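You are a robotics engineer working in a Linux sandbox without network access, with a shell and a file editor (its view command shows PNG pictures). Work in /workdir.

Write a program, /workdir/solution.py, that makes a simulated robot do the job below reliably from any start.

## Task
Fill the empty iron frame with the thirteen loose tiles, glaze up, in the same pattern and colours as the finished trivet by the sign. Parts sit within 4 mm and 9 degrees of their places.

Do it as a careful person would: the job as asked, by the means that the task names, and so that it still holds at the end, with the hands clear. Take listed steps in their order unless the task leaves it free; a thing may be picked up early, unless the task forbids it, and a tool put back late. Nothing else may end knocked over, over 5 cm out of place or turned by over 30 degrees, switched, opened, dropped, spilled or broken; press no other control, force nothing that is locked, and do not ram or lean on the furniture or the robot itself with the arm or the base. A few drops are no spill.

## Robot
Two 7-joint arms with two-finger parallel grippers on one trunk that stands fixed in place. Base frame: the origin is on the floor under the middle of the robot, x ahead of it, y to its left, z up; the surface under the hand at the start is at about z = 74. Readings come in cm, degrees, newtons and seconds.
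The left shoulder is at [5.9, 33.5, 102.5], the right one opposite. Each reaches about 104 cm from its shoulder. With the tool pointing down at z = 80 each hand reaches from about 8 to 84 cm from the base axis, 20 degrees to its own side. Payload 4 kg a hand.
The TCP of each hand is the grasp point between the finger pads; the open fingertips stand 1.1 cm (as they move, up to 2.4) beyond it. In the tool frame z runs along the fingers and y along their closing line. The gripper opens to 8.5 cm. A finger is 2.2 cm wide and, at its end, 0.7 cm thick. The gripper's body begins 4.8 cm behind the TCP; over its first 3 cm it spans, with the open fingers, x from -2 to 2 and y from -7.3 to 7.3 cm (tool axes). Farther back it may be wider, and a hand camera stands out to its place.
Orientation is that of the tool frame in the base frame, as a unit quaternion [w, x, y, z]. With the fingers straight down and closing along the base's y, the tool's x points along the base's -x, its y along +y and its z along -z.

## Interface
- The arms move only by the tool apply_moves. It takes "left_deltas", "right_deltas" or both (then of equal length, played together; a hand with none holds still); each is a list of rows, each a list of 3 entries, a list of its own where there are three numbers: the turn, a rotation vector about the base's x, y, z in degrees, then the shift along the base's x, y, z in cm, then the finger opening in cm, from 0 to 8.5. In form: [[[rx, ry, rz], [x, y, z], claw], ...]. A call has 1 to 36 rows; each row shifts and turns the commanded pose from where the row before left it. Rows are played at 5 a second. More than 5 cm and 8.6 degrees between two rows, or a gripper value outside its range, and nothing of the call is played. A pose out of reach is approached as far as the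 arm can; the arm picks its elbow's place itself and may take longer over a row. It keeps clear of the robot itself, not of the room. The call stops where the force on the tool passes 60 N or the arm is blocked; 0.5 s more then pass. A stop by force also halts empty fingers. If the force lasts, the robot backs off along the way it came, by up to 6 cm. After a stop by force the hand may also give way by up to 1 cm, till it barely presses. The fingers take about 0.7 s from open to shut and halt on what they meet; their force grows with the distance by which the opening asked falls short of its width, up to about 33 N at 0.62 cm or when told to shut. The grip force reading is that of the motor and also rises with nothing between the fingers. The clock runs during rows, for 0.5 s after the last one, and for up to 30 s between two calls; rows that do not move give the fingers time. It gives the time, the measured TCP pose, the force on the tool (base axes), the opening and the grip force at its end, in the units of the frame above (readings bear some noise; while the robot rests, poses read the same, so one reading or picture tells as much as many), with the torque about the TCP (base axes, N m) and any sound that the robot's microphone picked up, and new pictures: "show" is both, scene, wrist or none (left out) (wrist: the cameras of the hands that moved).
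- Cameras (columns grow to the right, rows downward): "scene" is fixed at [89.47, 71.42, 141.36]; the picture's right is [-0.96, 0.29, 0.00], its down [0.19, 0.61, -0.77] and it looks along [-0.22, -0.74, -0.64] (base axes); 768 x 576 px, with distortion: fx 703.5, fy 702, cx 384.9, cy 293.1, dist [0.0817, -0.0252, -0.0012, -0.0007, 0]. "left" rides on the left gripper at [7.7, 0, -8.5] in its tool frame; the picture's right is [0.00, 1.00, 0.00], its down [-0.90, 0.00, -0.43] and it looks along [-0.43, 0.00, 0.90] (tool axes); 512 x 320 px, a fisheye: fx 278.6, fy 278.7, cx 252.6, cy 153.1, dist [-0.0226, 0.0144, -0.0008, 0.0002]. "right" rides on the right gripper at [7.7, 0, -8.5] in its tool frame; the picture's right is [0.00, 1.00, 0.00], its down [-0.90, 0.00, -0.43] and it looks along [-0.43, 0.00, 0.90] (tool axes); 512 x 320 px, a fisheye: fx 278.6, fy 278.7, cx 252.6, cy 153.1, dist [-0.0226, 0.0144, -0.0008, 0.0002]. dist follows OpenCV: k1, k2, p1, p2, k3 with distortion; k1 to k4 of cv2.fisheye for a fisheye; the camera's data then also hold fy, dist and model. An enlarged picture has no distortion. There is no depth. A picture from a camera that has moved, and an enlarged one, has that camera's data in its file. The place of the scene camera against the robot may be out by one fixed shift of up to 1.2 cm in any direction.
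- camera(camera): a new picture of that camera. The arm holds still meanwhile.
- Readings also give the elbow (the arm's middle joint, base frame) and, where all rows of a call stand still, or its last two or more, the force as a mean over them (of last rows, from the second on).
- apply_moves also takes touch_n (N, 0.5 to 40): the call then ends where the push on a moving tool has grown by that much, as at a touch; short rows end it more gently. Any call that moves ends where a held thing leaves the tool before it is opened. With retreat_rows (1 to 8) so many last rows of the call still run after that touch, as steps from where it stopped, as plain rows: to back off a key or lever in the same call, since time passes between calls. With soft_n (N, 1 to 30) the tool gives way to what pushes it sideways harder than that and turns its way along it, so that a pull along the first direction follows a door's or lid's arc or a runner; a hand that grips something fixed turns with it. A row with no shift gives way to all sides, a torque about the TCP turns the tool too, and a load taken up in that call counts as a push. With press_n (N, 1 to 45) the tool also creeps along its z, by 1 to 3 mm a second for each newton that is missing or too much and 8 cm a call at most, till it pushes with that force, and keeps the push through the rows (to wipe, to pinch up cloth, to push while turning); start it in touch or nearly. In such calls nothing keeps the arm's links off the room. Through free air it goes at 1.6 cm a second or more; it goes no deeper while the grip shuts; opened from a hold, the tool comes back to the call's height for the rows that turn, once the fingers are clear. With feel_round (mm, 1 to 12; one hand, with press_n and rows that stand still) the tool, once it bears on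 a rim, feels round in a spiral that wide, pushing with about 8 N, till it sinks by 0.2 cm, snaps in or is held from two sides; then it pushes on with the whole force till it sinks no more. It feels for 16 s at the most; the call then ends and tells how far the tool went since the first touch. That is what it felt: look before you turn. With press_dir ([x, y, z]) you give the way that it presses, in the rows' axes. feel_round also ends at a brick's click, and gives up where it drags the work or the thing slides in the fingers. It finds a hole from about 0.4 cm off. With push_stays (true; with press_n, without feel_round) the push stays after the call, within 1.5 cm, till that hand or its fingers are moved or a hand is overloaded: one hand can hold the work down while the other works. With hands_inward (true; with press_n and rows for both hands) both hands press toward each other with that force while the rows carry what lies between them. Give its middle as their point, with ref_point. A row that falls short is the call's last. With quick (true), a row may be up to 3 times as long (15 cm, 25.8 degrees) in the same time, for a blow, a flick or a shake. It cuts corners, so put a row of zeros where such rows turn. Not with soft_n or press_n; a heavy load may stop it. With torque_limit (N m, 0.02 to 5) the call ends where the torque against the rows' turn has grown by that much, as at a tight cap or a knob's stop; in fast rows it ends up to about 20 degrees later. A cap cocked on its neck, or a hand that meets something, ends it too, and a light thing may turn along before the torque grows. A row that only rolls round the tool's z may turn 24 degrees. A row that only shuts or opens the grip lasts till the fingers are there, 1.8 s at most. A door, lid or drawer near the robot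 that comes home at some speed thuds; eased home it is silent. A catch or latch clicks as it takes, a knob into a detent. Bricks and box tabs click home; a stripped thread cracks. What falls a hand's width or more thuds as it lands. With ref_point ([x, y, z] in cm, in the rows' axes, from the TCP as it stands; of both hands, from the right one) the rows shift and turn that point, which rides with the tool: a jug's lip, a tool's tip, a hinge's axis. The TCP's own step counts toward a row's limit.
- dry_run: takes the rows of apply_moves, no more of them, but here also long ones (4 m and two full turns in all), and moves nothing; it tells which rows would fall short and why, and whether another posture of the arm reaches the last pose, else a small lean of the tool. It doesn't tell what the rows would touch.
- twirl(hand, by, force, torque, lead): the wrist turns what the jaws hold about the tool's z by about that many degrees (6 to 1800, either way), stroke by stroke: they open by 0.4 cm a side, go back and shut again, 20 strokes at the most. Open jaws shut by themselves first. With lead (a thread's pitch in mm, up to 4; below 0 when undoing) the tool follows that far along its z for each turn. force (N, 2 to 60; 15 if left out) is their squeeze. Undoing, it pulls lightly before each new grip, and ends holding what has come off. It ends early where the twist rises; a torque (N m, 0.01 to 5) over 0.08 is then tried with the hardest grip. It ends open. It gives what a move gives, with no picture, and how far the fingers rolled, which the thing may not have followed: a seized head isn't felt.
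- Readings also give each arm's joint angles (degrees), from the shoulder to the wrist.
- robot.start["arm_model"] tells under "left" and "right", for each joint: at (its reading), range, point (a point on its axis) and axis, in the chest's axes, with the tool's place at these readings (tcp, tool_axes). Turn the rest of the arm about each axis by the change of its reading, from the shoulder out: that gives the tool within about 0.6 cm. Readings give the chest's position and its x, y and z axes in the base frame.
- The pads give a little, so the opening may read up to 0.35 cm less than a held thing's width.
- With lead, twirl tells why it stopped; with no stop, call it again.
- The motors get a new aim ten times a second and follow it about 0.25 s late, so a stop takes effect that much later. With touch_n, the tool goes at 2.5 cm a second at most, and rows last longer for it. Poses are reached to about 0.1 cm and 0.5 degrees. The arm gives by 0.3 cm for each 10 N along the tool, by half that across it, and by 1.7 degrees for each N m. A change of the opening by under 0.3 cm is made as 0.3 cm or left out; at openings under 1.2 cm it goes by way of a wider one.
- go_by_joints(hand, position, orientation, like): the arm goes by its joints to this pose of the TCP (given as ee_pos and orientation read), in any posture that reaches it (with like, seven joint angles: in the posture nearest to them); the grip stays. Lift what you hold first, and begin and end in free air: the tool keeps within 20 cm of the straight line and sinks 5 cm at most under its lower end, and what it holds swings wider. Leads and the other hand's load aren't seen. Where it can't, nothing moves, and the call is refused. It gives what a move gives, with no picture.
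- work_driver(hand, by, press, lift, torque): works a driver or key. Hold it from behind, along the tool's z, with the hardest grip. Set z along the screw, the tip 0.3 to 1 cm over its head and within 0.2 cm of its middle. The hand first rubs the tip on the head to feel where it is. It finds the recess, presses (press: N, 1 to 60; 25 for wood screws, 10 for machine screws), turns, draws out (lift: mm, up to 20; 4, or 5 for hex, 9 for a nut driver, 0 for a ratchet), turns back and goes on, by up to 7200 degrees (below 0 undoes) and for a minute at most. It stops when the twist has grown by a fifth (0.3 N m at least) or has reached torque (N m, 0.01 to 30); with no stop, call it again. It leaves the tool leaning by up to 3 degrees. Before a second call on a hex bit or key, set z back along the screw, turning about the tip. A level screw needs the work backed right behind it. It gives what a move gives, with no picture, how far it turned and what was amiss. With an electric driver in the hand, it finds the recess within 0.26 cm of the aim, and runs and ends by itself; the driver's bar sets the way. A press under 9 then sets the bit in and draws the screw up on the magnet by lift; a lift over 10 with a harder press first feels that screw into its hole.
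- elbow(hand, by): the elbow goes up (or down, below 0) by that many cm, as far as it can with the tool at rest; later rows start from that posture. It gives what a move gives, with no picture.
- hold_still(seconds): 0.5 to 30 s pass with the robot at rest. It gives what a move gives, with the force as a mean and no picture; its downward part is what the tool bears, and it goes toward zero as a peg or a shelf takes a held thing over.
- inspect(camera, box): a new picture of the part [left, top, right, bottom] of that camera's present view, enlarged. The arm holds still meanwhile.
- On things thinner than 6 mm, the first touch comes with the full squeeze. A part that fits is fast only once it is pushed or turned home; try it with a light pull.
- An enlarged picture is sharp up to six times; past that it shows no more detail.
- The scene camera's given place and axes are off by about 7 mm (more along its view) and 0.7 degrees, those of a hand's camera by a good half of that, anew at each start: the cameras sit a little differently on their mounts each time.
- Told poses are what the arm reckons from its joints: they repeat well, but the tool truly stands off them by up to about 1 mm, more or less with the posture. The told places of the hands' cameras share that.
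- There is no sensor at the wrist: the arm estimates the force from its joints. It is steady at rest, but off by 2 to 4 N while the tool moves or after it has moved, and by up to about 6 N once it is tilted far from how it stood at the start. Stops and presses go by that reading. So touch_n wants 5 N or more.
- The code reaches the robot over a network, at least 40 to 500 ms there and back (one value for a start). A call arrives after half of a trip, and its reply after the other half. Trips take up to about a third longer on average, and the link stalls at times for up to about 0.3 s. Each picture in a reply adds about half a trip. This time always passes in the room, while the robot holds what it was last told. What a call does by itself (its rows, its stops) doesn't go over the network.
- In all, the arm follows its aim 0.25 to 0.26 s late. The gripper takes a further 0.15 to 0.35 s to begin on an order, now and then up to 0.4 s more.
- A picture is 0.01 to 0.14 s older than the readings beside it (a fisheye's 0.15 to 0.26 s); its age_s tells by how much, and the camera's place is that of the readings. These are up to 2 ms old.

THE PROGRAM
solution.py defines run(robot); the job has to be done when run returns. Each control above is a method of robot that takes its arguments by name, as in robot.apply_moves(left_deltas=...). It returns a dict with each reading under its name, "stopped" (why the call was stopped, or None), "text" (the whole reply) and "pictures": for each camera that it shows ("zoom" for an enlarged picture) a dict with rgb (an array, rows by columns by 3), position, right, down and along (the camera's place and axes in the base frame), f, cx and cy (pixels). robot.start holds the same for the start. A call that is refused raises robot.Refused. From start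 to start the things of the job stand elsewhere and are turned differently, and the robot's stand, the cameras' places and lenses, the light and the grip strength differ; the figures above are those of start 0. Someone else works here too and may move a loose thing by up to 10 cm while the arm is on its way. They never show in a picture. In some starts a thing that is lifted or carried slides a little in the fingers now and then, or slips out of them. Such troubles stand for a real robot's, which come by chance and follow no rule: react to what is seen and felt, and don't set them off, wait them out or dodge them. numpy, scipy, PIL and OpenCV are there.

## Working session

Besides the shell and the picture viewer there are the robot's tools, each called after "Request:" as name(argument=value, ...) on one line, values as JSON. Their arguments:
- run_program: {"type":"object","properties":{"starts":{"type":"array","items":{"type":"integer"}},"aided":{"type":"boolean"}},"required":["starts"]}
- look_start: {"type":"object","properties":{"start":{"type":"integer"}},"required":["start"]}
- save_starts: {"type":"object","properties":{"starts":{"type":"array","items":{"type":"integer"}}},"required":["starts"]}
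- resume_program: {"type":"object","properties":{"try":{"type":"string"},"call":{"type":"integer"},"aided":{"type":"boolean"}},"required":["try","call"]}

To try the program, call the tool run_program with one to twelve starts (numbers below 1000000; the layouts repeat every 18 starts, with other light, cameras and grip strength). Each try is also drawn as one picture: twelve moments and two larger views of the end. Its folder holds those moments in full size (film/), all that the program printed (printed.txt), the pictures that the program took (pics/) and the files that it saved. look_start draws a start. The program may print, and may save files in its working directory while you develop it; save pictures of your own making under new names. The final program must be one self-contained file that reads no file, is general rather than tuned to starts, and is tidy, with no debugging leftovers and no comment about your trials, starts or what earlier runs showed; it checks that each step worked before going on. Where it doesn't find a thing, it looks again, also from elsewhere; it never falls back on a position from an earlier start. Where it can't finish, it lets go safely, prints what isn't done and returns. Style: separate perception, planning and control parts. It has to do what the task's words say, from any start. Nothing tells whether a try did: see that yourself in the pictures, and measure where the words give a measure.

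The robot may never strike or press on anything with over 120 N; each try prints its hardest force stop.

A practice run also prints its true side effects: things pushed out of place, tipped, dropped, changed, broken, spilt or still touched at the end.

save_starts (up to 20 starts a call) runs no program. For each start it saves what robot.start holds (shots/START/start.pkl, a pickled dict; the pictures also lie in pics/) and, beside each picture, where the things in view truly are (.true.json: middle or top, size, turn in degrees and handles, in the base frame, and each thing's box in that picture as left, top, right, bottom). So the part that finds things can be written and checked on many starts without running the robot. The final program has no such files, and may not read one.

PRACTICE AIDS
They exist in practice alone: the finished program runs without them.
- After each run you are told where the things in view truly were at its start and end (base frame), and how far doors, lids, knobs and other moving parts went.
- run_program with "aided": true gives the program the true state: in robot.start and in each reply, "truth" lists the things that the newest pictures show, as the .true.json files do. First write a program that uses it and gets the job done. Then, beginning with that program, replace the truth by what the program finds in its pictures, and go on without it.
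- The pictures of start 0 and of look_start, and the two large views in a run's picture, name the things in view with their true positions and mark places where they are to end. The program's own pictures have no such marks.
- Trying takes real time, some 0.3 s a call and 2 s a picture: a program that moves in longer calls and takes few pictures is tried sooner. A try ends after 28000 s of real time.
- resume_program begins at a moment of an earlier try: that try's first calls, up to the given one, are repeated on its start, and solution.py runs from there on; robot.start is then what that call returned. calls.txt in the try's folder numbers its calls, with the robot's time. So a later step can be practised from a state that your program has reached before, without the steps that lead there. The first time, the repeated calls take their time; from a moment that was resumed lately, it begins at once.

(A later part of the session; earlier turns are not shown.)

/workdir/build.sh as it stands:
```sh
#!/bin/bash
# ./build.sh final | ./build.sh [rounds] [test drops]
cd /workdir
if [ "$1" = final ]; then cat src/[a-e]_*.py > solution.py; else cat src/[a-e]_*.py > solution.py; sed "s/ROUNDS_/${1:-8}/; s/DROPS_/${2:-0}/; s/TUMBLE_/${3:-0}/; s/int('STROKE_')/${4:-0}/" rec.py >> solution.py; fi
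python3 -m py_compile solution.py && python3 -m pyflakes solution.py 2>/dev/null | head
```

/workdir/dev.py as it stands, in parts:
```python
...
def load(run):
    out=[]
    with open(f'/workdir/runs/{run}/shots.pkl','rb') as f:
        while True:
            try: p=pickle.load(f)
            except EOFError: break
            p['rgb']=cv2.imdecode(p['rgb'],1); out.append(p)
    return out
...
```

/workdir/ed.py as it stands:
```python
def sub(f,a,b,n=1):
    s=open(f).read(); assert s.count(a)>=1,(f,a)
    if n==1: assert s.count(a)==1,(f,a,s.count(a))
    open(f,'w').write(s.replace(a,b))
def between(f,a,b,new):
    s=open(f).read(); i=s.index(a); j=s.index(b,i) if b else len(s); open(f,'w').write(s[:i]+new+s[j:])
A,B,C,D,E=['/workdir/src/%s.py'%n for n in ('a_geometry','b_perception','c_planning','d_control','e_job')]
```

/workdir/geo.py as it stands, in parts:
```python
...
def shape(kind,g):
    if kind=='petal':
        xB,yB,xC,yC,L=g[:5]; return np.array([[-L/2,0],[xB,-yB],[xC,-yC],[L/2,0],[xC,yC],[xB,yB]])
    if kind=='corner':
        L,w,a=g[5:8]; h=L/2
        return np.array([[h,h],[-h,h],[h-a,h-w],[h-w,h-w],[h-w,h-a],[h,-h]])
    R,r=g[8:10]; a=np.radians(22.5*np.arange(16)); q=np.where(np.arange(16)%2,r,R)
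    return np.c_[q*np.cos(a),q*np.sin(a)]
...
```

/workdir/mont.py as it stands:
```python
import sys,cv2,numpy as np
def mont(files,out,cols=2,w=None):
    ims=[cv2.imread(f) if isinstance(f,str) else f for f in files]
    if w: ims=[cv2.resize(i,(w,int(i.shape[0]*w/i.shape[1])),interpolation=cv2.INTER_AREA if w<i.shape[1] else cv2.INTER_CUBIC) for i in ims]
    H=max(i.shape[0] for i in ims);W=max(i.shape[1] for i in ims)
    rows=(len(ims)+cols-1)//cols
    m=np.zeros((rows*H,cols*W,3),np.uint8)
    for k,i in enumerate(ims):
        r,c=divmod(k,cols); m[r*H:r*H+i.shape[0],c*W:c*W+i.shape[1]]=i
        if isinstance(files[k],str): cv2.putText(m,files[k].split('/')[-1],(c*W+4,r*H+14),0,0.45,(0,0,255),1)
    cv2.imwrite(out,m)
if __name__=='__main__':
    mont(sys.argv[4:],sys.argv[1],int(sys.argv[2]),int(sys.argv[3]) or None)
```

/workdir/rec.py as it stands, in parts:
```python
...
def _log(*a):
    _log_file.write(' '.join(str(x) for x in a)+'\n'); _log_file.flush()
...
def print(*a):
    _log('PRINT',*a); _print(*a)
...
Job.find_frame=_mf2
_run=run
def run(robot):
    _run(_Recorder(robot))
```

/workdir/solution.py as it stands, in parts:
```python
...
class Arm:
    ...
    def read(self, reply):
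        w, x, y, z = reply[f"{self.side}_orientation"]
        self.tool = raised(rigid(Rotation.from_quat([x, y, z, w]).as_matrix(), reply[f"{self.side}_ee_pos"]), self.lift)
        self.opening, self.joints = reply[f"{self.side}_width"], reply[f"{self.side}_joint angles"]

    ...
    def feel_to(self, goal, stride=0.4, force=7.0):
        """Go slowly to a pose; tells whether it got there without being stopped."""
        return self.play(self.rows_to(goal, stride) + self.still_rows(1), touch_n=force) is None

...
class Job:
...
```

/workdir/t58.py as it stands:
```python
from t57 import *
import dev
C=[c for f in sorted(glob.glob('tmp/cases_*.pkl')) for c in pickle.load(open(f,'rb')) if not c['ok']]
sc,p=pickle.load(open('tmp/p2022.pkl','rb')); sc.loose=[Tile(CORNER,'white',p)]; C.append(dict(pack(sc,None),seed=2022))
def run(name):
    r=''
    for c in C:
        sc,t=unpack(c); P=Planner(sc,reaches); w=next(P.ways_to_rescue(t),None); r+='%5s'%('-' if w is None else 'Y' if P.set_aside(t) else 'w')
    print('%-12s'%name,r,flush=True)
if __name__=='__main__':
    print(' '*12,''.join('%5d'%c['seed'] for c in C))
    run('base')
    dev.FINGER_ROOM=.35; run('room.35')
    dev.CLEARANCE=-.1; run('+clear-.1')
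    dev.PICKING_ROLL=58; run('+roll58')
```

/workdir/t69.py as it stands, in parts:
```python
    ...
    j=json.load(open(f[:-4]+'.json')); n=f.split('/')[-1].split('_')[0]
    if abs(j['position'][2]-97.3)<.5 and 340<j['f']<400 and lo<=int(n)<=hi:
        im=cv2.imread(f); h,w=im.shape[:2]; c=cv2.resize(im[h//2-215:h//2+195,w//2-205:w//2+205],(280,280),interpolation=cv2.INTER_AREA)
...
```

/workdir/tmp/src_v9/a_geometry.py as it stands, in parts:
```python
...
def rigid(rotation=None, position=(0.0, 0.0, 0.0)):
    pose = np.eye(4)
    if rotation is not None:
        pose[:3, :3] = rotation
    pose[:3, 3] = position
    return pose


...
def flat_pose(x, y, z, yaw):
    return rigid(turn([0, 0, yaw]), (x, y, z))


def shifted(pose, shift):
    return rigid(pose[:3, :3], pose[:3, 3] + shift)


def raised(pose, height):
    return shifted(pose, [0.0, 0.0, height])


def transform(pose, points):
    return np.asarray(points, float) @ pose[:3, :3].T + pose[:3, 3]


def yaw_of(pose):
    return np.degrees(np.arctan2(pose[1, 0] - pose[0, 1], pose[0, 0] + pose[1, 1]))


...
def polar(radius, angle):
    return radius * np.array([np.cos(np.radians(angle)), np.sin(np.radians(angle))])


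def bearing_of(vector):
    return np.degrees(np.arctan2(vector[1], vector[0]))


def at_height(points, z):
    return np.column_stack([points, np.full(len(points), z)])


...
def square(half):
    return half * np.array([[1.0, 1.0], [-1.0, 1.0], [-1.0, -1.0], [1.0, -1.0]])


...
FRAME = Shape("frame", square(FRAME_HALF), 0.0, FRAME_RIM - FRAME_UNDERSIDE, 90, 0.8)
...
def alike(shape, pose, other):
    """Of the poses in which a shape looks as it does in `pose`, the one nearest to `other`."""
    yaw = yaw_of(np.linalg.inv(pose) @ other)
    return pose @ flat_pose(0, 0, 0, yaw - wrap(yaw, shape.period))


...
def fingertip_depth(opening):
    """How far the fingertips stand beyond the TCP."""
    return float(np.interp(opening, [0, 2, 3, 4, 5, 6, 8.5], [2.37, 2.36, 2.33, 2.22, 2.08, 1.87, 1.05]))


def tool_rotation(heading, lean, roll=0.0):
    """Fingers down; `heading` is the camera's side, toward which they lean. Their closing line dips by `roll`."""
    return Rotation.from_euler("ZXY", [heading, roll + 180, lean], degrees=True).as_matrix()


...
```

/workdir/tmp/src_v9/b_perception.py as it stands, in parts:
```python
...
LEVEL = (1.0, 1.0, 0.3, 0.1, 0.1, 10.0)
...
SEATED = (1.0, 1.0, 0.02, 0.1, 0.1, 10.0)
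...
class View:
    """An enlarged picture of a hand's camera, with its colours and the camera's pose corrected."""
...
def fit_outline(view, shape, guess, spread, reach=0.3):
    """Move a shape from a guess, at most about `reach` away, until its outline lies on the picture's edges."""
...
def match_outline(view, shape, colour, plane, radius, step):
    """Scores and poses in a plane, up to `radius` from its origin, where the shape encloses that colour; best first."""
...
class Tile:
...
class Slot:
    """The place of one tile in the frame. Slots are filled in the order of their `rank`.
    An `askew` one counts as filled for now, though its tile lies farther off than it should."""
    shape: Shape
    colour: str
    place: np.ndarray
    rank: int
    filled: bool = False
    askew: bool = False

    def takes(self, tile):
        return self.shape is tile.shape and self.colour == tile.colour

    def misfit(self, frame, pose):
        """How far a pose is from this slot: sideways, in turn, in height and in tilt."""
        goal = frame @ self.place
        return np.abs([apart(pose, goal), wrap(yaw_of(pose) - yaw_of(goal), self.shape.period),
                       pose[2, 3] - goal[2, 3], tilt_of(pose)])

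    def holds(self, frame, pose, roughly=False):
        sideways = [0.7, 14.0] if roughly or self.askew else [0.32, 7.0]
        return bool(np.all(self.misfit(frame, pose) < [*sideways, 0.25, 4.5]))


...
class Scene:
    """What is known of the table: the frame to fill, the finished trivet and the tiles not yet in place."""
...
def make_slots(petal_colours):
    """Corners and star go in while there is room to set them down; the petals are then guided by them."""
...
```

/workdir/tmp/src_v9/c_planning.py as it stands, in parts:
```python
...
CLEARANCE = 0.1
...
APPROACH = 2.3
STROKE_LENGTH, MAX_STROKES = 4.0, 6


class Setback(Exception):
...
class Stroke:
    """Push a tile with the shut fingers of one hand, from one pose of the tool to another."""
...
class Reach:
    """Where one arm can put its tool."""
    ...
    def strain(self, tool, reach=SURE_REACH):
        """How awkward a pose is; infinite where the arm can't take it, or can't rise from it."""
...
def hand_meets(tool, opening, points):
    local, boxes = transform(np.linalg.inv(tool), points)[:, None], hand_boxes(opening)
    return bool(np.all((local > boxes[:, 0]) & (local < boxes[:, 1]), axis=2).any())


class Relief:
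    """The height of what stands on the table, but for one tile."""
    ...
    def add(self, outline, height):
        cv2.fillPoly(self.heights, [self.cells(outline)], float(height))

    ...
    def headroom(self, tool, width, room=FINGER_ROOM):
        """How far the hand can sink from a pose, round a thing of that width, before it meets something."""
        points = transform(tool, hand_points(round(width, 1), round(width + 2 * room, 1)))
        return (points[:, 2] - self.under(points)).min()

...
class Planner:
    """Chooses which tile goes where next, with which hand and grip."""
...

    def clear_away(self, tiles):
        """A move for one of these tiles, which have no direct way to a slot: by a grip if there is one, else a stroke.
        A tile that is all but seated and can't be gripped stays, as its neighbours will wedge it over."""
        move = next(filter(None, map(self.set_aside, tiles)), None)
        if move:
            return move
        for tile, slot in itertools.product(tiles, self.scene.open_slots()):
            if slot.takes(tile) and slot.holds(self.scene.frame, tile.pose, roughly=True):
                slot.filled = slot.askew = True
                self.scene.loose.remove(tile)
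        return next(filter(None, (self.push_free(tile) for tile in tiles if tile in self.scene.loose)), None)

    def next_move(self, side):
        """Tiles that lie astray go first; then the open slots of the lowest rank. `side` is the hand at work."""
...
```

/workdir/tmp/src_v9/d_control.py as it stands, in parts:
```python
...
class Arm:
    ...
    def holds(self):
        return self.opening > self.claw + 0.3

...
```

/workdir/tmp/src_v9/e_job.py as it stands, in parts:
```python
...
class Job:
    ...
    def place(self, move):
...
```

View /workdir/tmp/m.png

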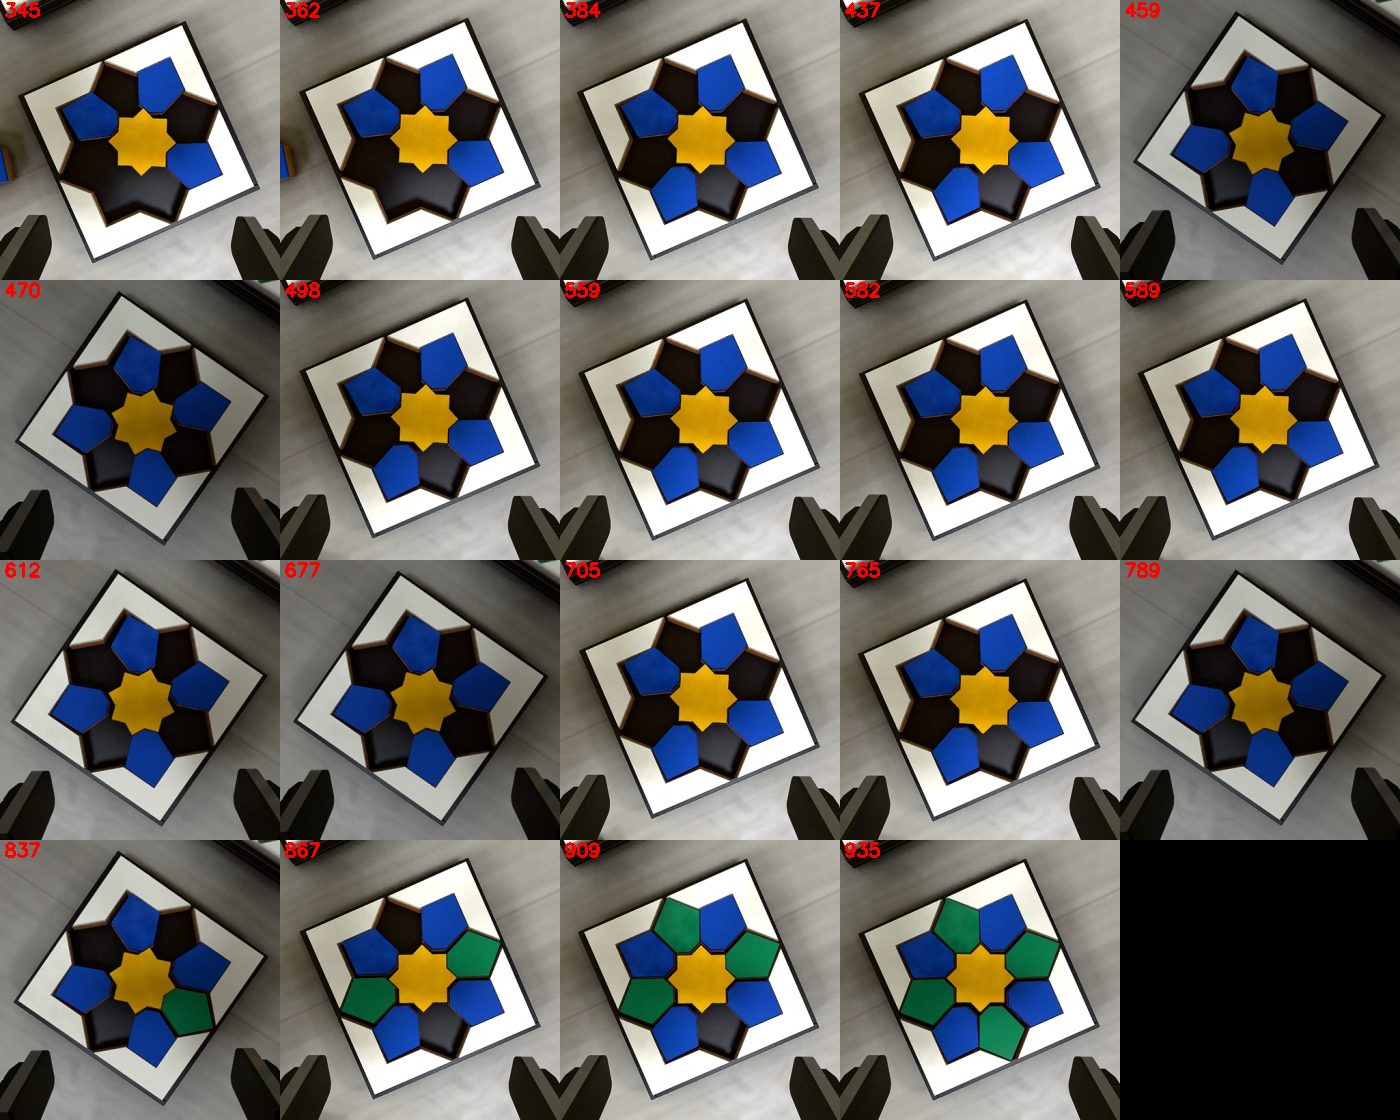

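```bash
cd /workdir && cp solution.py tmp/solution_run024.py && ./build.sh 30 0 0 0 && echo ok
```

```text
ok
```

Request:
run_program(starts=[3010], aided=true)

```text
start 3010: the program ran to its end; ended at 506 s after 281 calls; force stops 0; side effects: none; picture: runs/025_start3010/film.png
truly, at the start (base frame, cm): empty iron frame middle [64.0, 5.3, 75.1], turned -92.0 degrees; star tile middle [79.9, -13.4, 74.8], turned 44.0 degrees; green petal tile middle [53.8, 19.6, 74.8], turned 50.0 degrees; green petal tile middle [66.1, -16.4, 74.8], turned -13.0 degrees; green petal tile middle [77.5, 29.1, 74.8], turned -171.0 degrees; green petal tile middle [53.6, -9.5, 74.8], turned 141.0 degrees; blue petal tile middle [72.5, -7.9, 74.8], turned 99.0 degrees; blue petal tile middle [64.9, 27.8, 74.8], turned -22.0 degrees; blue petal tile middle [51.1, -16.8, 74.8], turned 93.0 degrees; blue petal tile middle [64.1, 20.2, 74.8], turned 79.0 degrees; corner tile middle [59.6, 39.6, 74.8], turned 56.0 degrees; corner tile middle [61.0, -28.0, 74.8], turned -146.0 degrees; corner tile middle [81.1, 17.7, 74.8], turned 23.0 degrees; corner tile middle [90.4, -14.9, 74.8], turned 150.0 degrees
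truly, at the end (base frame, cm): empty iron frame middle [64.0, 5.3, 75.1], turned -92.0 degrees; star tile middle [64.1, 5.4, 76.2], turned 43.0 degrees; green petal tile middle [68.6, 5.1, 76.2], turned -2.0 degrees; green petal tile middle [63.9, 0.7, 76.2], turned -91.0 degrees; green petal tile middle [59.4, 5.4, 76.2], turned 178.0 degrees; green petal tile middle [64.0, 9.9, 76.2], turned 88.0 degrees; blue petal tile middle [67.3, 8.5, 76.2], turned 43.0 degrees; blue petal tile middle [67.2, 2.0, 76.2], turned -47.0 degrees; blue petal tile middle [60.7, 2.3, 76.2], turned -136.0 degrees; blue petal tile middle [60.9, 8.6, 76.2], turned 134.0 degrees; corner tile middle [60.6, 9.0, 76.2], turned 89.0 degrees; corner tile middle [60.3, 2.0, 76.2], turned 179.0 degrees; corner tile middle [67.7, 8.7, 76.2], turned -2.0 degrees; corner tile middle [67.4, 1.6, 76.2], turned -91.0 degrees
Done: all thirteen tiles are in place.
```

```bash
cd /workdir && ./build.sh final && cat > t70.py <<'EOF'
from dev import *
import sys
run='024_start3010'
def V(n,side=None):
    f=f'runs/{run}/pics/{n:03d}_zoom'; j=json.load(open(f+'.json')); j['rgb']=cv2.imread(f+'.png')[...,::-1].copy()
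    return View(j,np.ones(3,np.float32),0.0,np.eye(4),8.5)
slots=make_slots(['green','blue']*4)
for n in (345,362,384,437,459,470,498,559,612,677,705,765,789,837,867,909,935):
    v=V(n); g=flat_pose(64,5.3,76.3,-2)
    guesses=[p for _,p in match_outline(v,FRAME,'iron',g,3,.2)[:1]]
    fr=fit_outline(v,FRAME,alike(FRAME,guesses[0],g),LEVEL,.9); fr=fit_outline(v,FRAME,fr.pose,LEVEL).pose
    out=[]
    for s in slots:
        if s.colour=='green' and n<800: continue
        p=fr@s.place; f=fit_outline(v,s.shape,p,SEATED,.5)
        r=np.linalg.inv(p)@f.pose
        out.append('%s%4.1f%5.1f%3.0f'%(s.colour[0],r[0,3]*10,r[1,3]*10,yaw_of(r)) if f.support>.6 else s.colour[0]+'     -      ')
    print(n,'%.1f'%yaw_of(fr),'|'.join(out))
EOF
python3 t70.py
```

```text
345 -2.1 w 1.4 -0.5  0|w 1.4  1.5  0|w 1.0  0.2  1|w-0.2  1.3  0|y-1.4 -2.5 -3|b-2.2 -4.5  6|b     -      |b 2.7 -0.9  0|b 1.1  0.6  1
362 -2.1 w 1.5 -0.5  0|w 1.4  1.5 -0|w 1.1  0.2  0|w-0.0  1.3  0|y-1.4 -2.4 -3|b-2.3 -4.5  6|b     -      |b 2.8 -1.0  0|b 1.2  0.6  1
384 -2.1 w 1.5 -0.5  0|w 1.4  1.5  0|w 1.0  0.2  1|w-0.1  1.4  0|y-1.4 -2.4 -3|b-2.2 -4.5  6|b 1.6 -0.7  2|b 2.7 -1.0  0|b 1.2  0.7  0
437 -2.0 w 1.5 -0.5  0|w 1.5  1.5 -0|w 1.5  0.4 -0|w 0.9  1.4  0|y-1.6 -3.3 -3|b     -      |b 1.5 -0.8  3|b 3.4 -0.8  0|b 1.8 -0.1  1
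459 -1.3 w 1.4 -0.5  0|w 1.5  1.5  0|w 1.5  0.5  0|w 0.9  1.4  0|y-1.6 -3.4 -3|b     -      |b 1.5 -0.7  2|b 3.4 -0.7 -0|b 3.7  0.1  0
470 -1.2 w 1.4 -0.5  0|w 1.5  1.5  0|w 1.5  0.5  0|w 0.9  1.4  0|y-1.6 -3.4 -3|b     -      |b 1.6 -0.8  2|b 3.4 -0.7  0|b 3.7  0.1  1
498 -2.1 w     -      |w     -      |w     -      |w     -      |y     -      |b     -      |b     -      |b     -      |b     -      
559 -2.1 w 1.5 -0.4  0|w 1.5  1.5  0|w 1.6  0.5 -0|w 1.0  1.3  0|y-1.6 -3.5 -3|b     -      |b 1.6 -0.7  3|b 3.5 -0.7 -0|b 1.9 -0.2  1
612 -1.3 w 1.4 -0.4  0|w 1.4  1.6  0|w 1.6  0.5 -0|w 1.1  1.3  1|y-1.6 -3.6 -4|b     -      |b 1.6 -0.6  2|b 3.6 -0.7 -0|b 3.8 -0.1  1
677 -1.3 w 1.4 -0.5  0|w 1.5  1.5  0|w 1.5  0.5 -0|w 1.1  1.3  0|y-1.2 -3.2 -3|b     -      |b 1.5 -0.7  2|b 3.5 -0.7 -0|b 3.8 -0.1  0
705 -2.1 w     -      |w     -      |w     -      |w     -      |y     -      |b     -      |b     -      |b     -      |b     -      
765 -2.1 w     -      |w 1.5 -2.4 -0|w     -      |w     -      |y     -      |b     -      |b     -      |b     -      |b     -      
789 -1.3 w 1.4 -0.5  0|w 1.5  1.5  0|w 1.5  0.6 -0|w 1.2  1.3  0|y-1.6 -3.7 -4|b     -      |b 1.6 -0.7  3|b 3.6 -0.7 -0|b 4.0 -0.0  0
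837 -1.2 w 1.4 -0.5  0|w 1.5  1.5  0|w 1.5  0.6 -0|w 1.2  1.4  0|y-0.8 -1.7  0|g-2.3 -2.4  0|b-1.0 -4.2  1|g-0.1  1.8  0|b 1.5 -0.7  2|g     -      |b 3.6 -0.7 -0|g 1.0 -0.2  1|b 3.9 -0.0 -0
867 -2.1 w     -      |w     -      |w     -      |w     -      |y     -      |g     -      |b     -      |g     -      |b     -      |g     -      |b     -      |g     -      |b     -      
909 -2.0 w 1.5 -0.4 -0|w 1.5  1.5  0|w 1.6  0.5 -0|w 1.3  1.4  0|y-0.8 -2.1 -0|g 0.8 -2.5 -2|b 0.1 -2.2  0|g-0.7 -1.6  0|b 1.5 -0.7  3|g 1.5 -0.7  1|b 3.6 -0.7 -0|g 1.2 -0.3  1|b 2.0 -0.2  1
935 -2.1 w-0.4 -0.5 -0|w     -      |w     -      |w     -      |y     -      |g     -      |b     -      |g     -      |b     -      |g     -      |b     -      |g     -      |b     -      
```

```bash
cd /workdir && python3 - <<'EOF'
import glob,json,cv2,numpy as np
F=sorted(glob.glob('/workdir/runs/024_start3010/pics/*zoom*.png'),key=lambda f:int(f.split('/')[-1].split('_')[0]))
ims=[]
for f in F:
    n=int(f.split('/')[-1].split('_')[0])
    if 384<n<=437:
        j=json.load(open(f[:-4]+'.json')); print(n,j['position'],j['f'])
        im=cv2.imread(f); im=cv2.resize(im,(350,int(350*im.shape[0]/im.shape[1])),interpolation=cv2.INTER_AREA); c=np.zeros((350,350,3),np.uint8); c[:min(350,len(im))]=im[:350]
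        cv2.putText(c,str(n),(4,16),0,.6,(0,0,255),2); ims.append(c)
ims=ims[:12]
while len(ims)%4: ims.append(np.zeros_like(ims[0]))
cv2.imwrite('/workdir/tmp/m.png',np.vstack([np.hstack(ims[k:k+4]) for k in range(0,len(ims),4)]))
EOF
awk '{printf "%s %s %s; ",$1,$2,substr($4,1,3)} ' runs/024_start3010/calls.txt | tr ';' '\n' | sed -n 255,310p | tr '\n' ';'
```

```text
386 [65.57, 8.89, 93.96] 983.5
388 [75.67, 4.31, 92.01] 1011.8
390 [60.51, 22.72, 89.59] 968.6
397 [75.33, 2.11, 89.6] 337.0
398 [75.33, 2.11, 89.59] 840.0
404 [75.2, 2.3, 89.62] 836.2
410 [74.79, 2.49, 89.88] 836.2
416 [74.83, 2.64, 89.9] 837.4
422 [74.77, 2.54, 89.96] 836.2
431 [60.48, 18.47, 90.02] 829.8
437 [62.31, 6.01, 97.27] 371.3
 255 542.6 ins; 256 547.9 app; 257 548.0 ins; 258 553.4 app; 259 555.9 app; 260 556.0 ins; 261 567.4 app; 262 570.4 app; 263 572.6 app; 264 575.4 app; 265 580.1 app; 266 581.5 app; 267 583.4 app; 268 585.2 app; 269 585.3 ins; 270 587.4 app; 271 587.5 ins; 272 594.5 app; 273 594.6 ins; 274 596.9 app; 275 597.0 ins; 276 601.0 app; 277 601.1 ins; 278 607.8 app; 279 607.9 ins; 280 613.9 app; 281 616.3 app; 282 616.4 ins; 283 622.2 app; 284 622.3 ins; 285 628.5 app; 286 631.6 app; 287 631.7 ins; 288 643.6 app; 289 645.5 app; 290 647.5 app; 291 648.9 app; 292 650.5 app; 293 654.6 app; 294 654.7 ins; 295 658.6 app; 296 660.0 app; 297 661.5 app; 298 663.7 app; 299 666.1 app; 300 666.2 ins; 301 668.5 app; 302 668.6 ins; 303 671.0 app; 304 671.0 ins; 305 674.4 app; 306 684.1 go_; 307 687.1 app; 308 687.2 ins; 309 692.4 app; 310 692.5 ins;
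```

View /workdir/tmp/m.png

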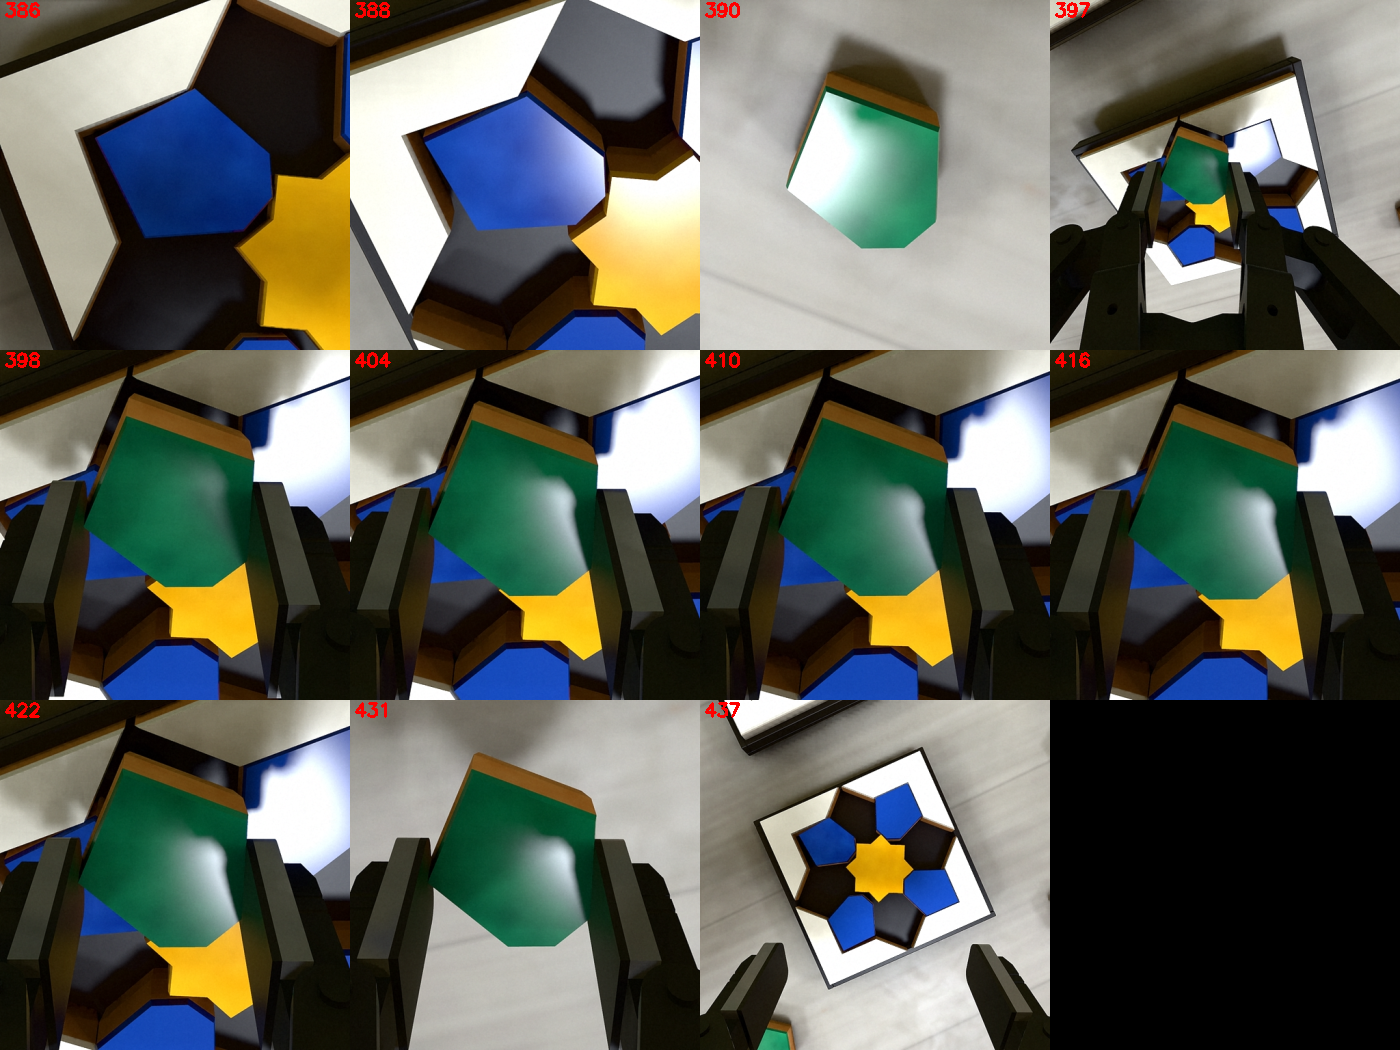

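```bash
cd /workdir && cat > tmp/edit_d.py <<'EOF'
from ed import *
sub(C,'''    def clear_away(self, tiles):
        """A move for one of these tiles, which have no direct way to a slot: by a grip if there is one, else a stroke.
        A tile that is all but seated and can't be gripped stays, as its neighbours will wedge it over."""
''','''    def push_home(self, tile, slot):
        """A short stroke that seats a tile, against the side which stands farthest out of its slot; or None."""
        shape, relief = tile.shape, Relief(self.scene, tile)
        goal = alike(shape, self.scene.frame @ slot.place, tile.pose)
        points, normals = transform(goal, shape.upper_marks), shape.mark_normals @ goal[:3, :3].T
        excess = ((transform(tile.pose, shape.upper_marks) - points) * normals).sum(axis=1)
        marks = [mark for mark in np.argsort(-excess) if excess[mark] > 0.2 and slot.shoves < MAX_SHOVES]
        for mark, twist, reach in itertools.product(marks, range(0, 360, 45), self.reaches.values()):
            tool = rigid(tool_rotation(bearing_of(normals[mark]) + twist, 0), points[mark])
            path = [shifted(raised(tool, fingertip_depth(0.0) - SHOVE_DEPTH), distance * normals[mark])
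                    for distance in np.arange(0.7, 3.0, 0.05)]
            end, start = (next((pose for pose in path if not hand_meets(pose, 0.0, skin)), path[-1])
                          for skin in (transform(goal, shape.skin), transform(tile.pose, shape.skin)))
            start = shifted(start, 0.25 * normals[mark])
            if (np.isfinite(reach.strain(start)) and not hand_meets(start, 0.2, transform(tile.pose, shape.skin))
                    and all(relief.headroom(pose, 0.0, 0.0) > CLEARANCE for pose in (start, end))):
                slot.shoves += 1
                return Stroke(tile, reach.side, start, shifted(end, -0.05 * normals[mark]))
        return None

    def clear_away(self, tiles):
        """A move for one of these tiles, which have no direct way to a slot: by a grip if there is one, else a stroke.
        An all but seated tile that allows neither stays, as its neighbours will wedge it over."""
''')
sub(C,'''roughly=True):
                slot.filled = slot.askew = True
''','''roughly=True):
                stroke = self.push_home(tile, slot)
                if stroke:
                    return stroke
                slot.filled = slot.askew = True
''')
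sub(C,'''STROKE_LENGTH, MAX_STROKES = 4.0, 6
''','''STROKE_LENGTH, MAX_STROKES = 4.0, 6
SHOVE_DEPTH, MAX_SHOVES = 0.55, 3
''')
sub(B,'''    askew: bool = False
''','''    askew: bool = False
    shoves: int = 0
''')
EOF
PYTHONPATH=. python3 tmp/edit_d.py; awk 'length>120 {print FILENAME":"FNR}' src/*.py; sed -n 1,25p t59.py
```

```text
from t58 import *
for c in C:
    sc,t=unpack(c); P=Planner(sc,reaches); t0=time.time(); m=P.set_aside(t); t1=time.time(); s=P.push_free(t)
    rel=np.linalg.inv(sc.frame)
    print(c['seed'],t,desc(rel@t.pose),'grip',m and m.room,'%.1fs'%(t1-t0),'| stroke',s and (s.side,(rel@s.start)[:2,3].round(1),(rel@s.end)[:2,3].round(1),round(float(hand_bottom(s.start,0)),2)),'%.1fs'%(time.time()-t1))
```

```bash
cd /workdir && cat > t71.py <<'EOF'
from dev import *
st=pickle.load(open('shots/127/start.pkl','rb'))
reaches={s:Reach(s,np.add(st['chest position'],st['arm_model'][s]['point'][1])) for s in ('left','right')}
rng=np.random.default_rng(1); ims=[]; T={}
for n in range(48):
    sc=Scene(frame=flat_pose(65+rng.normal()*2,5,76.3,rng.normal()*6),trivet=flat_pose(94,11,76.3,70),slots=make_slots(['green','blue']*4))
    kind=['blue','blue','yellow','white'][n%4]
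    slot=rng.choice([s for s in sc.slots if s.colour==kind])
    for s in sc.slots: s.filled=s is not slot and (s.rank<slot.rank or (s.rank==slot.rank and rng.random()<.6) or (kind!='blue' and n%8>3 and s.rank<=2))
    while True:
        d=polar(rng.uniform(.25,.65),rng.uniform(0,360))
        if kind=='white': d=-abs(d)
        if kind=='blue': d[0]*=.4
        pose=sc.frame@slot.place@flat_pose(*d,0,rng.normal()*5)
        if not slot.holds(sc.frame,pose) and slot.holds(sc.frame,pose,True): break
    t=Tile(slot.shape,kind,pose); sc.loose=[t]; P=Planner(sc,reaches); t0=time.time(); s=P.push_home(t,slot)
    T.setdefault(kind,[]).append((s is not None,round(time.time()-t0,1)))
    if n<16:
        im=np.full((300,300,3),40,np.uint8); px=lambda p:np.rint((p[:,:2]-sc.frame[:2,3])*18+150).astype(np.int32)
        for q in sc.slots:
            if q.filled: cv2.fillPoly(im,[px(transform(sc.frame@q.place,at_height(q.shape.outline,0)))],(150,150,150))
        cv2.fillPoly(im,[px(transform(pose,at_height(t.shape.outline,0)))],(255,120,0)); cv2.polylines(im,[px(transform(sc.frame@slot.place,at_height(t.shape.outline,0)))],True,(0,255,0))
        if s:
            for p,c in ((s.start,(0,255,255)),(s.end,(0,0,255))): cv2.polylines(im,[px(transform(p,at_height(square(1)*[1.1,.75],0)))],True,c)
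        ims.append(im)
cv2.imwrite('tmp/m.png',np.vstack([np.hstack(ims[k:k+4]) for k in range(0,16,4)]))
for k,v in T.items(): print(k,sum(a for a,_ in v),len(v),max(b for _,b in v))
EOF
timeout 550 python3 t71.py
```

```text
blue 23 24 1.3
yellow 9 12 3.7
white 11 12 9.6
```

View /workdir/tmp/m.png

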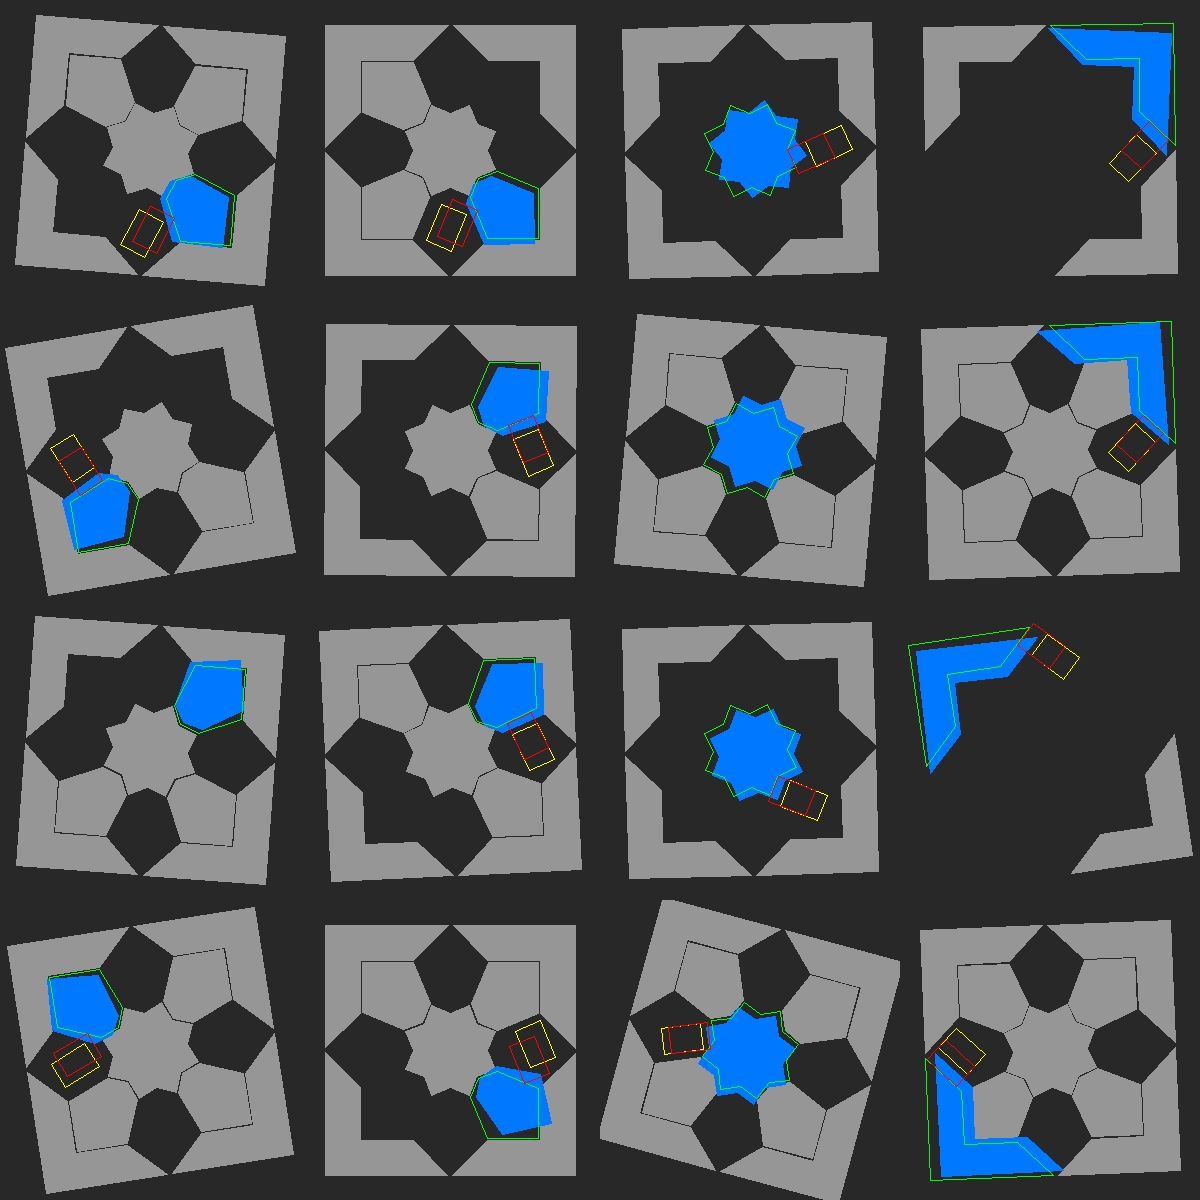

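```bash
cd /workdir && python3 - <<'EOF'
s=open('rec.py').read()
if 'ASKEW_' not in s:
    s=s.replace("_run=run\n",'''_insert=Job.insert; _skewed=set(); _rng2=np.random.default_rng(5)
def _insert2(self,goal):
    global _rng2
    ok=_insert(self,goal); m=self.held
    if not _skewed: _rng2=np.random.default_rng(int(self.arms['left'].lens['f']*1000)+int(self.scene.frame[0,3]*10)); _skewed.add(None)
    if ASKEW_ and ok and m.slot.colour=='blue' and m.slot not in _skewed and len(_skewed)<=ASKEW_ and _rng2.random()<.7:
        _skewed.add(m.slot); sg=_rng2.choice([-1,1]); d=(-_rng2.uniform(.1,.3),sg*_rng2.uniform(.45,.7),0,-sg*_rng2.uniform(2,10))
        tile=self.arm.tool@np.linalg.inv(m.grip); self.arm.feel_to(tile@flat_pose(*d)@m.grip,stride=.25); _log('TESTSKEW',np.round(d,2))
    return ok
Job.insert=_insert2
_run=run
''')
    open('rec.py','w').write(s)
b=open('build.sh').read()
if 'ASKEW_' not in b: open('build.sh','w').write(b.replace("s/TUMBLE_/${3:-0}/;","s/TUMBLE_/${3:-0}/; s/ASKEW_/${5:-0}/g;"))
EOF
./build.sh 20 0 0 0 2; grep -c ASKEW_ solution.py
```

```text
0
```

Request:
run_program(starts=[130,131,132,133], aided=true)

```text
start 130: the program ran to its end; ended at 757 s after 415 calls; force stops 0; side effects: none; picture: runs/026_start130/film.png
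truly, at the start (base frame, cm): empty iron frame middle [64.0, 5.3, 75.1], turned -92.0 degrees; star tile middle [79.9, -13.4, 74.8], turned 44.0 degrees; green petal tile middle [53.8, 19.6, 74.8], turned 50.0 degrees; green petal tile middle [66.1, -16.4, 74.8], turned -13.0 degrees; green petal tile middle [77.5, 29.1, 74.8], turned -171.0 degrees; green petal tile middle [53.6, -9.5, 74.8], turned 141.0 degrees; blue petal tile middle [72.5, -7.9, 74.8], turned 99.0 degrees; blue petal tile middle [64.9, 27.8, 74.8], turned -22.0 degrees; blue petal tile middle [51.1, -16.8, 74.8], turned 93.0 degrees; blue petal tile middle [64.1, 20.2, 74.8], turned 79.0 degrees; corner tile middle [59.6, 39.6, 74.8], turned 56.0 degrees; corner tile middle [61.0, -28.0, 74.8], turned -146.0 degrees; corner tile middle [81.1, 17.7, 74.8], turned 23.0 degrees; corner tile middle [90.4, -14.9, 74.8], turned 150.0 degrees
truly, at the end (base frame, cm): empty iron frame middle [64.0, 5.3, 75.1], turned -92.0 degrees; star tile middle [64.0, 5.4, 76.2], turned -3.0 degrees; green petal tile middle [68.5, 5.1, 76.2], turned -2.0 degrees; green petal tile middle [63.8, 0.7, 76.2], turned -91.0 degrees; green petal tile middle [59.5, 5.5, 76.2], turned -179.0 degrees; green petal tile middle [64.2, 9.9, 76.2], turned 88.0 degrees; blue petal tile middle [67.5, 8.4, 76.2], turned 43.0 degrees; blue petal tile middle [67.3, 2.0, 76.2], turned -47.0 degrees; blue petal tile middle [60.5, 2.1, 76.2], turned -136.0 degrees; blue petal tile middle [60.9, 8.7, 76.2], turned 137.0 degrees; corner tile middle [60.5, 9.0, 76.2], turned 88.0 degrees; corner tile middle [60.2, 1.9, 76.2], turned 178.0 degrees; corner tile middle [67.7, 8.8, 76.2], turned -2.0 degrees; corner tile middle [67.5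, 1.6, 76.2], turned -92.0 degrees
Setback: the white corner does not lie as it did.
Setback: a tile has left its place in the frame.
Setback: the blue petal does not lie well in its place.
Done: all thirteen tiles are in place.

start 131: the program ran to its end; ended at 756 s after 430 calls; force stops 0; side effects: none; picture: runs/026_start131/film.png
truly, at the start (base frame, cm): empty iron frame middle [68.8, 4.6, 75.1], turned -92.0 degrees; star tile middle [81.8, -11.0, 74.8], turned 45.0 degrees; green petal tile middle [58.7, 19.9, 74.8], turned 33.0 degrees; green petal tile middle [74.0, -16.6, 74.8], turned -1.0 degrees; green petal tile middle [78.5, 31.7, 74.8], turned -177.0 degrees; green petal tile middle [55.9, -10.3, 74.8], turned 79.0 degrees; blue petal tile middle [64.3, -8.6, 74.8], turned 54.0 degrees; blue petal tile middle [64.3, 28.1, 74.8], turned -23.0 degrees; blue petal tile middle [63.8, -18.3, 74.8], turned 86.0 degrees; blue petal tile middle [66.7, 16.8, 74.8], turned 76.0 degrees; corner tile middle [55.3, 33.4, 74.8], turned 70.0 degrees; corner tile middle [61.3, -25.9, 74.8], turned 180.0 degrees; corner tile middle [77.8, 19.9, 74.8], turned 42.0 degrees; corner tile middle [74.8, -26.7, 74.8], turned 93.0 degrees
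truly, at the end (base frame, cm): empty iron frame middle [68.8, 4.6, 75.1], turned -92.0 degrees; star tile middle [68.8, 4.7, 76.2], turned -1.0 degrees; green petal tile middle [68.6, 0.2, 76.2], turned -93.0 degrees; green petal tile middle [73.4, 4.5, 76.2], turned -3.0 degrees; green petal tile middle [64.3, 4.7, 76.2], turned 177.0 degrees; green petal tile middle [69.1, 9.2, 76.2], turned 89.0 degrees; blue petal tile middle [72.1, 7.7, 76.2], turned 43.0 degrees; blue petal tile middle [72.0, 1.3, 76.2], turned -47.0 degrees; blue petal tile middle [65.4, 1.4, 76.2], turned -139.0 degrees; blue petal tile middle [65.8, 7.9, 76.2], turned 133.0 degrees; corner tile middle [65.3, 8.3, 76.2], turned 88.0 degrees; corner tile middle [72.2, 1.0, 76.2], turned -93.0 degrees; corner tile middle [72.4, 8.0, 76.2], turned -1.0 degrees; corner tile middle [65.1, 1.2, 76.2], turned 176.0 degrees
Setback: the blue petal does not lie well in its place.
Setback: the blue petal does not lie well in its place.
Setback: a tile has left its place in the frame.
Done: all thirteen tiles are in place.

start 132: the program ran to its end; ended at 649 s after 335 calls; force stops 0; side effects: none; picture: runs/026_start132/film.png
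truly, at the start (base frame, cm): empty iron frame middle [64.8, 6.1, 75.1], turned -87.0 degrees; star tile middle [76.7, -7.1, 74.8], turned 23.0 degrees; green petal tile middle [49.2, 9.6, 74.8], turned 28.0 degrees; green petal tile middle [66.1, -20.1, 74.8], turned 33.0 degrees; green petal tile middle [82.0, 23.5, 74.8], turned -180.0 degrees; green petal tile middle [52.9, -9.8, 74.8], turned 138.0 degrees; blue petal tile middle [66.7, -10.7, 74.8], turned 64.0 degrees; blue petal tile middle [63.1, 30.3, 74.8], turned -25.0 degrees; blue petal tile middle [53.2, -19.3, 74.8], turned 120.0 degrees; blue petal tile middle [64.2, 21.5, 74.8], turned 61.0 degrees; corner tile middle [66.6, 40.6, 74.8], turned 105.0 degrees; corner tile middle [58.0, -29.5, 74.8], turned 180.0 degrees; corner tile middle [83.2, 14.6, 74.8], turned 17.0 degrees; corner tile middle [78.9, -22.6, 74.8], turned 131.0 degrees
truly, at the end (base frame, cm): empty iron frame middle [64.8, 6.1, 75.1], turned -87.0 degrees; star tile middle [64.9, 6.2, 76.2], turned 3.0 degrees; green petal tile middle [69.4, 6.5, 76.2], turned 7.0 degrees; green petal tile middle [65.3, 1.6, 76.2], turned -87.0 degrees; green petal tile middle [60.4, 5.9, 76.2], turned -178.0 degrees; green petal tile middle [64.6, 10.8, 76.2], turned 91.0 degrees; blue petal tile middle [61.4, 9.2, 76.2], turned 140.0 degrees; blue petal tile middle [68.4, 3.1, 76.2], turned -42.0 degrees; blue petal tile middle [61.7, 2.7, 76.2], turned -131.0 degrees; blue petal tile middle [67.9, 9.6, 76.2], turned 48.0 degrees; corner tile middle [68.2, 9.9, 76.2], turned 3.0 degrees; corner tile middle [61.5, 2.5, 76.2], turned -176.0 degrees; corner tile middle [68.6, 2.8, 76.2], turned -87.0 degrees; corner tile middle [61.1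, 9.5, 76.2], turned 92.0 degrees
Setback: the right arm was stopped: stopped in row 4 (right hand): the held thing left the tool; the commanded pose is now the measured one.
Setback: the blue petal does not lie well in its place.
Done: all thirteen tiles are in place.

start 133: the program ran to its end; ended at 695 s after 346 calls; force stops 0; side effects: none; picture: runs/026_start133/film.png
truly, at the start (base frame, cm): empty iron frame middle [65.9, 6.6, 75.1], turned -88.0 degrees; star tile middle [81.3, -10.5, 74.8], turned 24.0 degrees; green petal tile middle [49.3, 6.7, 74.8], turned 15.0 degrees; green petal tile middle [66.7, -16.7, 74.8], turned 18.0 degrees; green petal tile middle [76.1, 27.7, 74.8], turned 173.0 degrees; green petal tile middle [54.6, -8.4, 74.8], turned 157.0 degrees; blue petal tile middle [69.5, -9.7, 74.8], turned 74.0 degrees; blue petal tile middle [61.1, 22.6, 74.8], turned -82.0 degrees; blue petal tile middle [55.5, -19.4, 74.8], turned 107.0 degrees; blue petal tile middle [69.0, 20.8, 74.8], turned 54.0 degrees; corner tile middle [62.7, 36.6, 74.8], turned 87.0 degrees; corner tile middle [60.0, -28.3, 74.8], turned 158.0 degrees; corner tile middle [78.5, 13.0, 74.8], turned 24.0 degrees; corner tile middle [79.6, -24.4, 74.8], turned 107.0 degrees
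truly, at the end (base frame, cm): empty iron frame middle [65.9, 6.6, 75.1], turned -88.0 degrees; star tile middle [66.0, 6.6, 76.2], turned 0.0 degrees; green petal tile middle [66.1, 2.1, 76.2], turned -92.0 degrees; green petal tile middle [70.5, 6.7, 76.2], turned 1.0 degrees; green petal tile middle [65.9, 11.2, 76.2], turned 93.0 degrees; green petal tile middle [61.4, 6.4, 76.2], turned -177.0 degrees; blue petal tile middle [62.5, 9.8, 76.2], turned 136.0 degrees; blue petal tile middle [69.4, 3.5, 76.2], turned -45.0 degrees; blue petal tile middle [62.7, 3.2, 76.2], turned -132.0 degrees; blue petal tile middle [69.2, 9.9, 76.2], turned 44.0 degrees; corner tile middle [69.5, 10.3, 76.2], turned 2.0 degrees; corner tile middle [62.5, 3.0, 76.2], turned -178.0 degrees; corner tile middle [69.7, 3.2, 76.2], turned -88.0 degrees; corner tile middle [62.2, 10.1, 76.2], turned 91.0 degrees
Setback: the blue petal does not lie well in its place.
Setback: a tile has left its place in the frame.
Setback: a tile has left its place in the frame.
Done: all thirteen tiles are in place.
```

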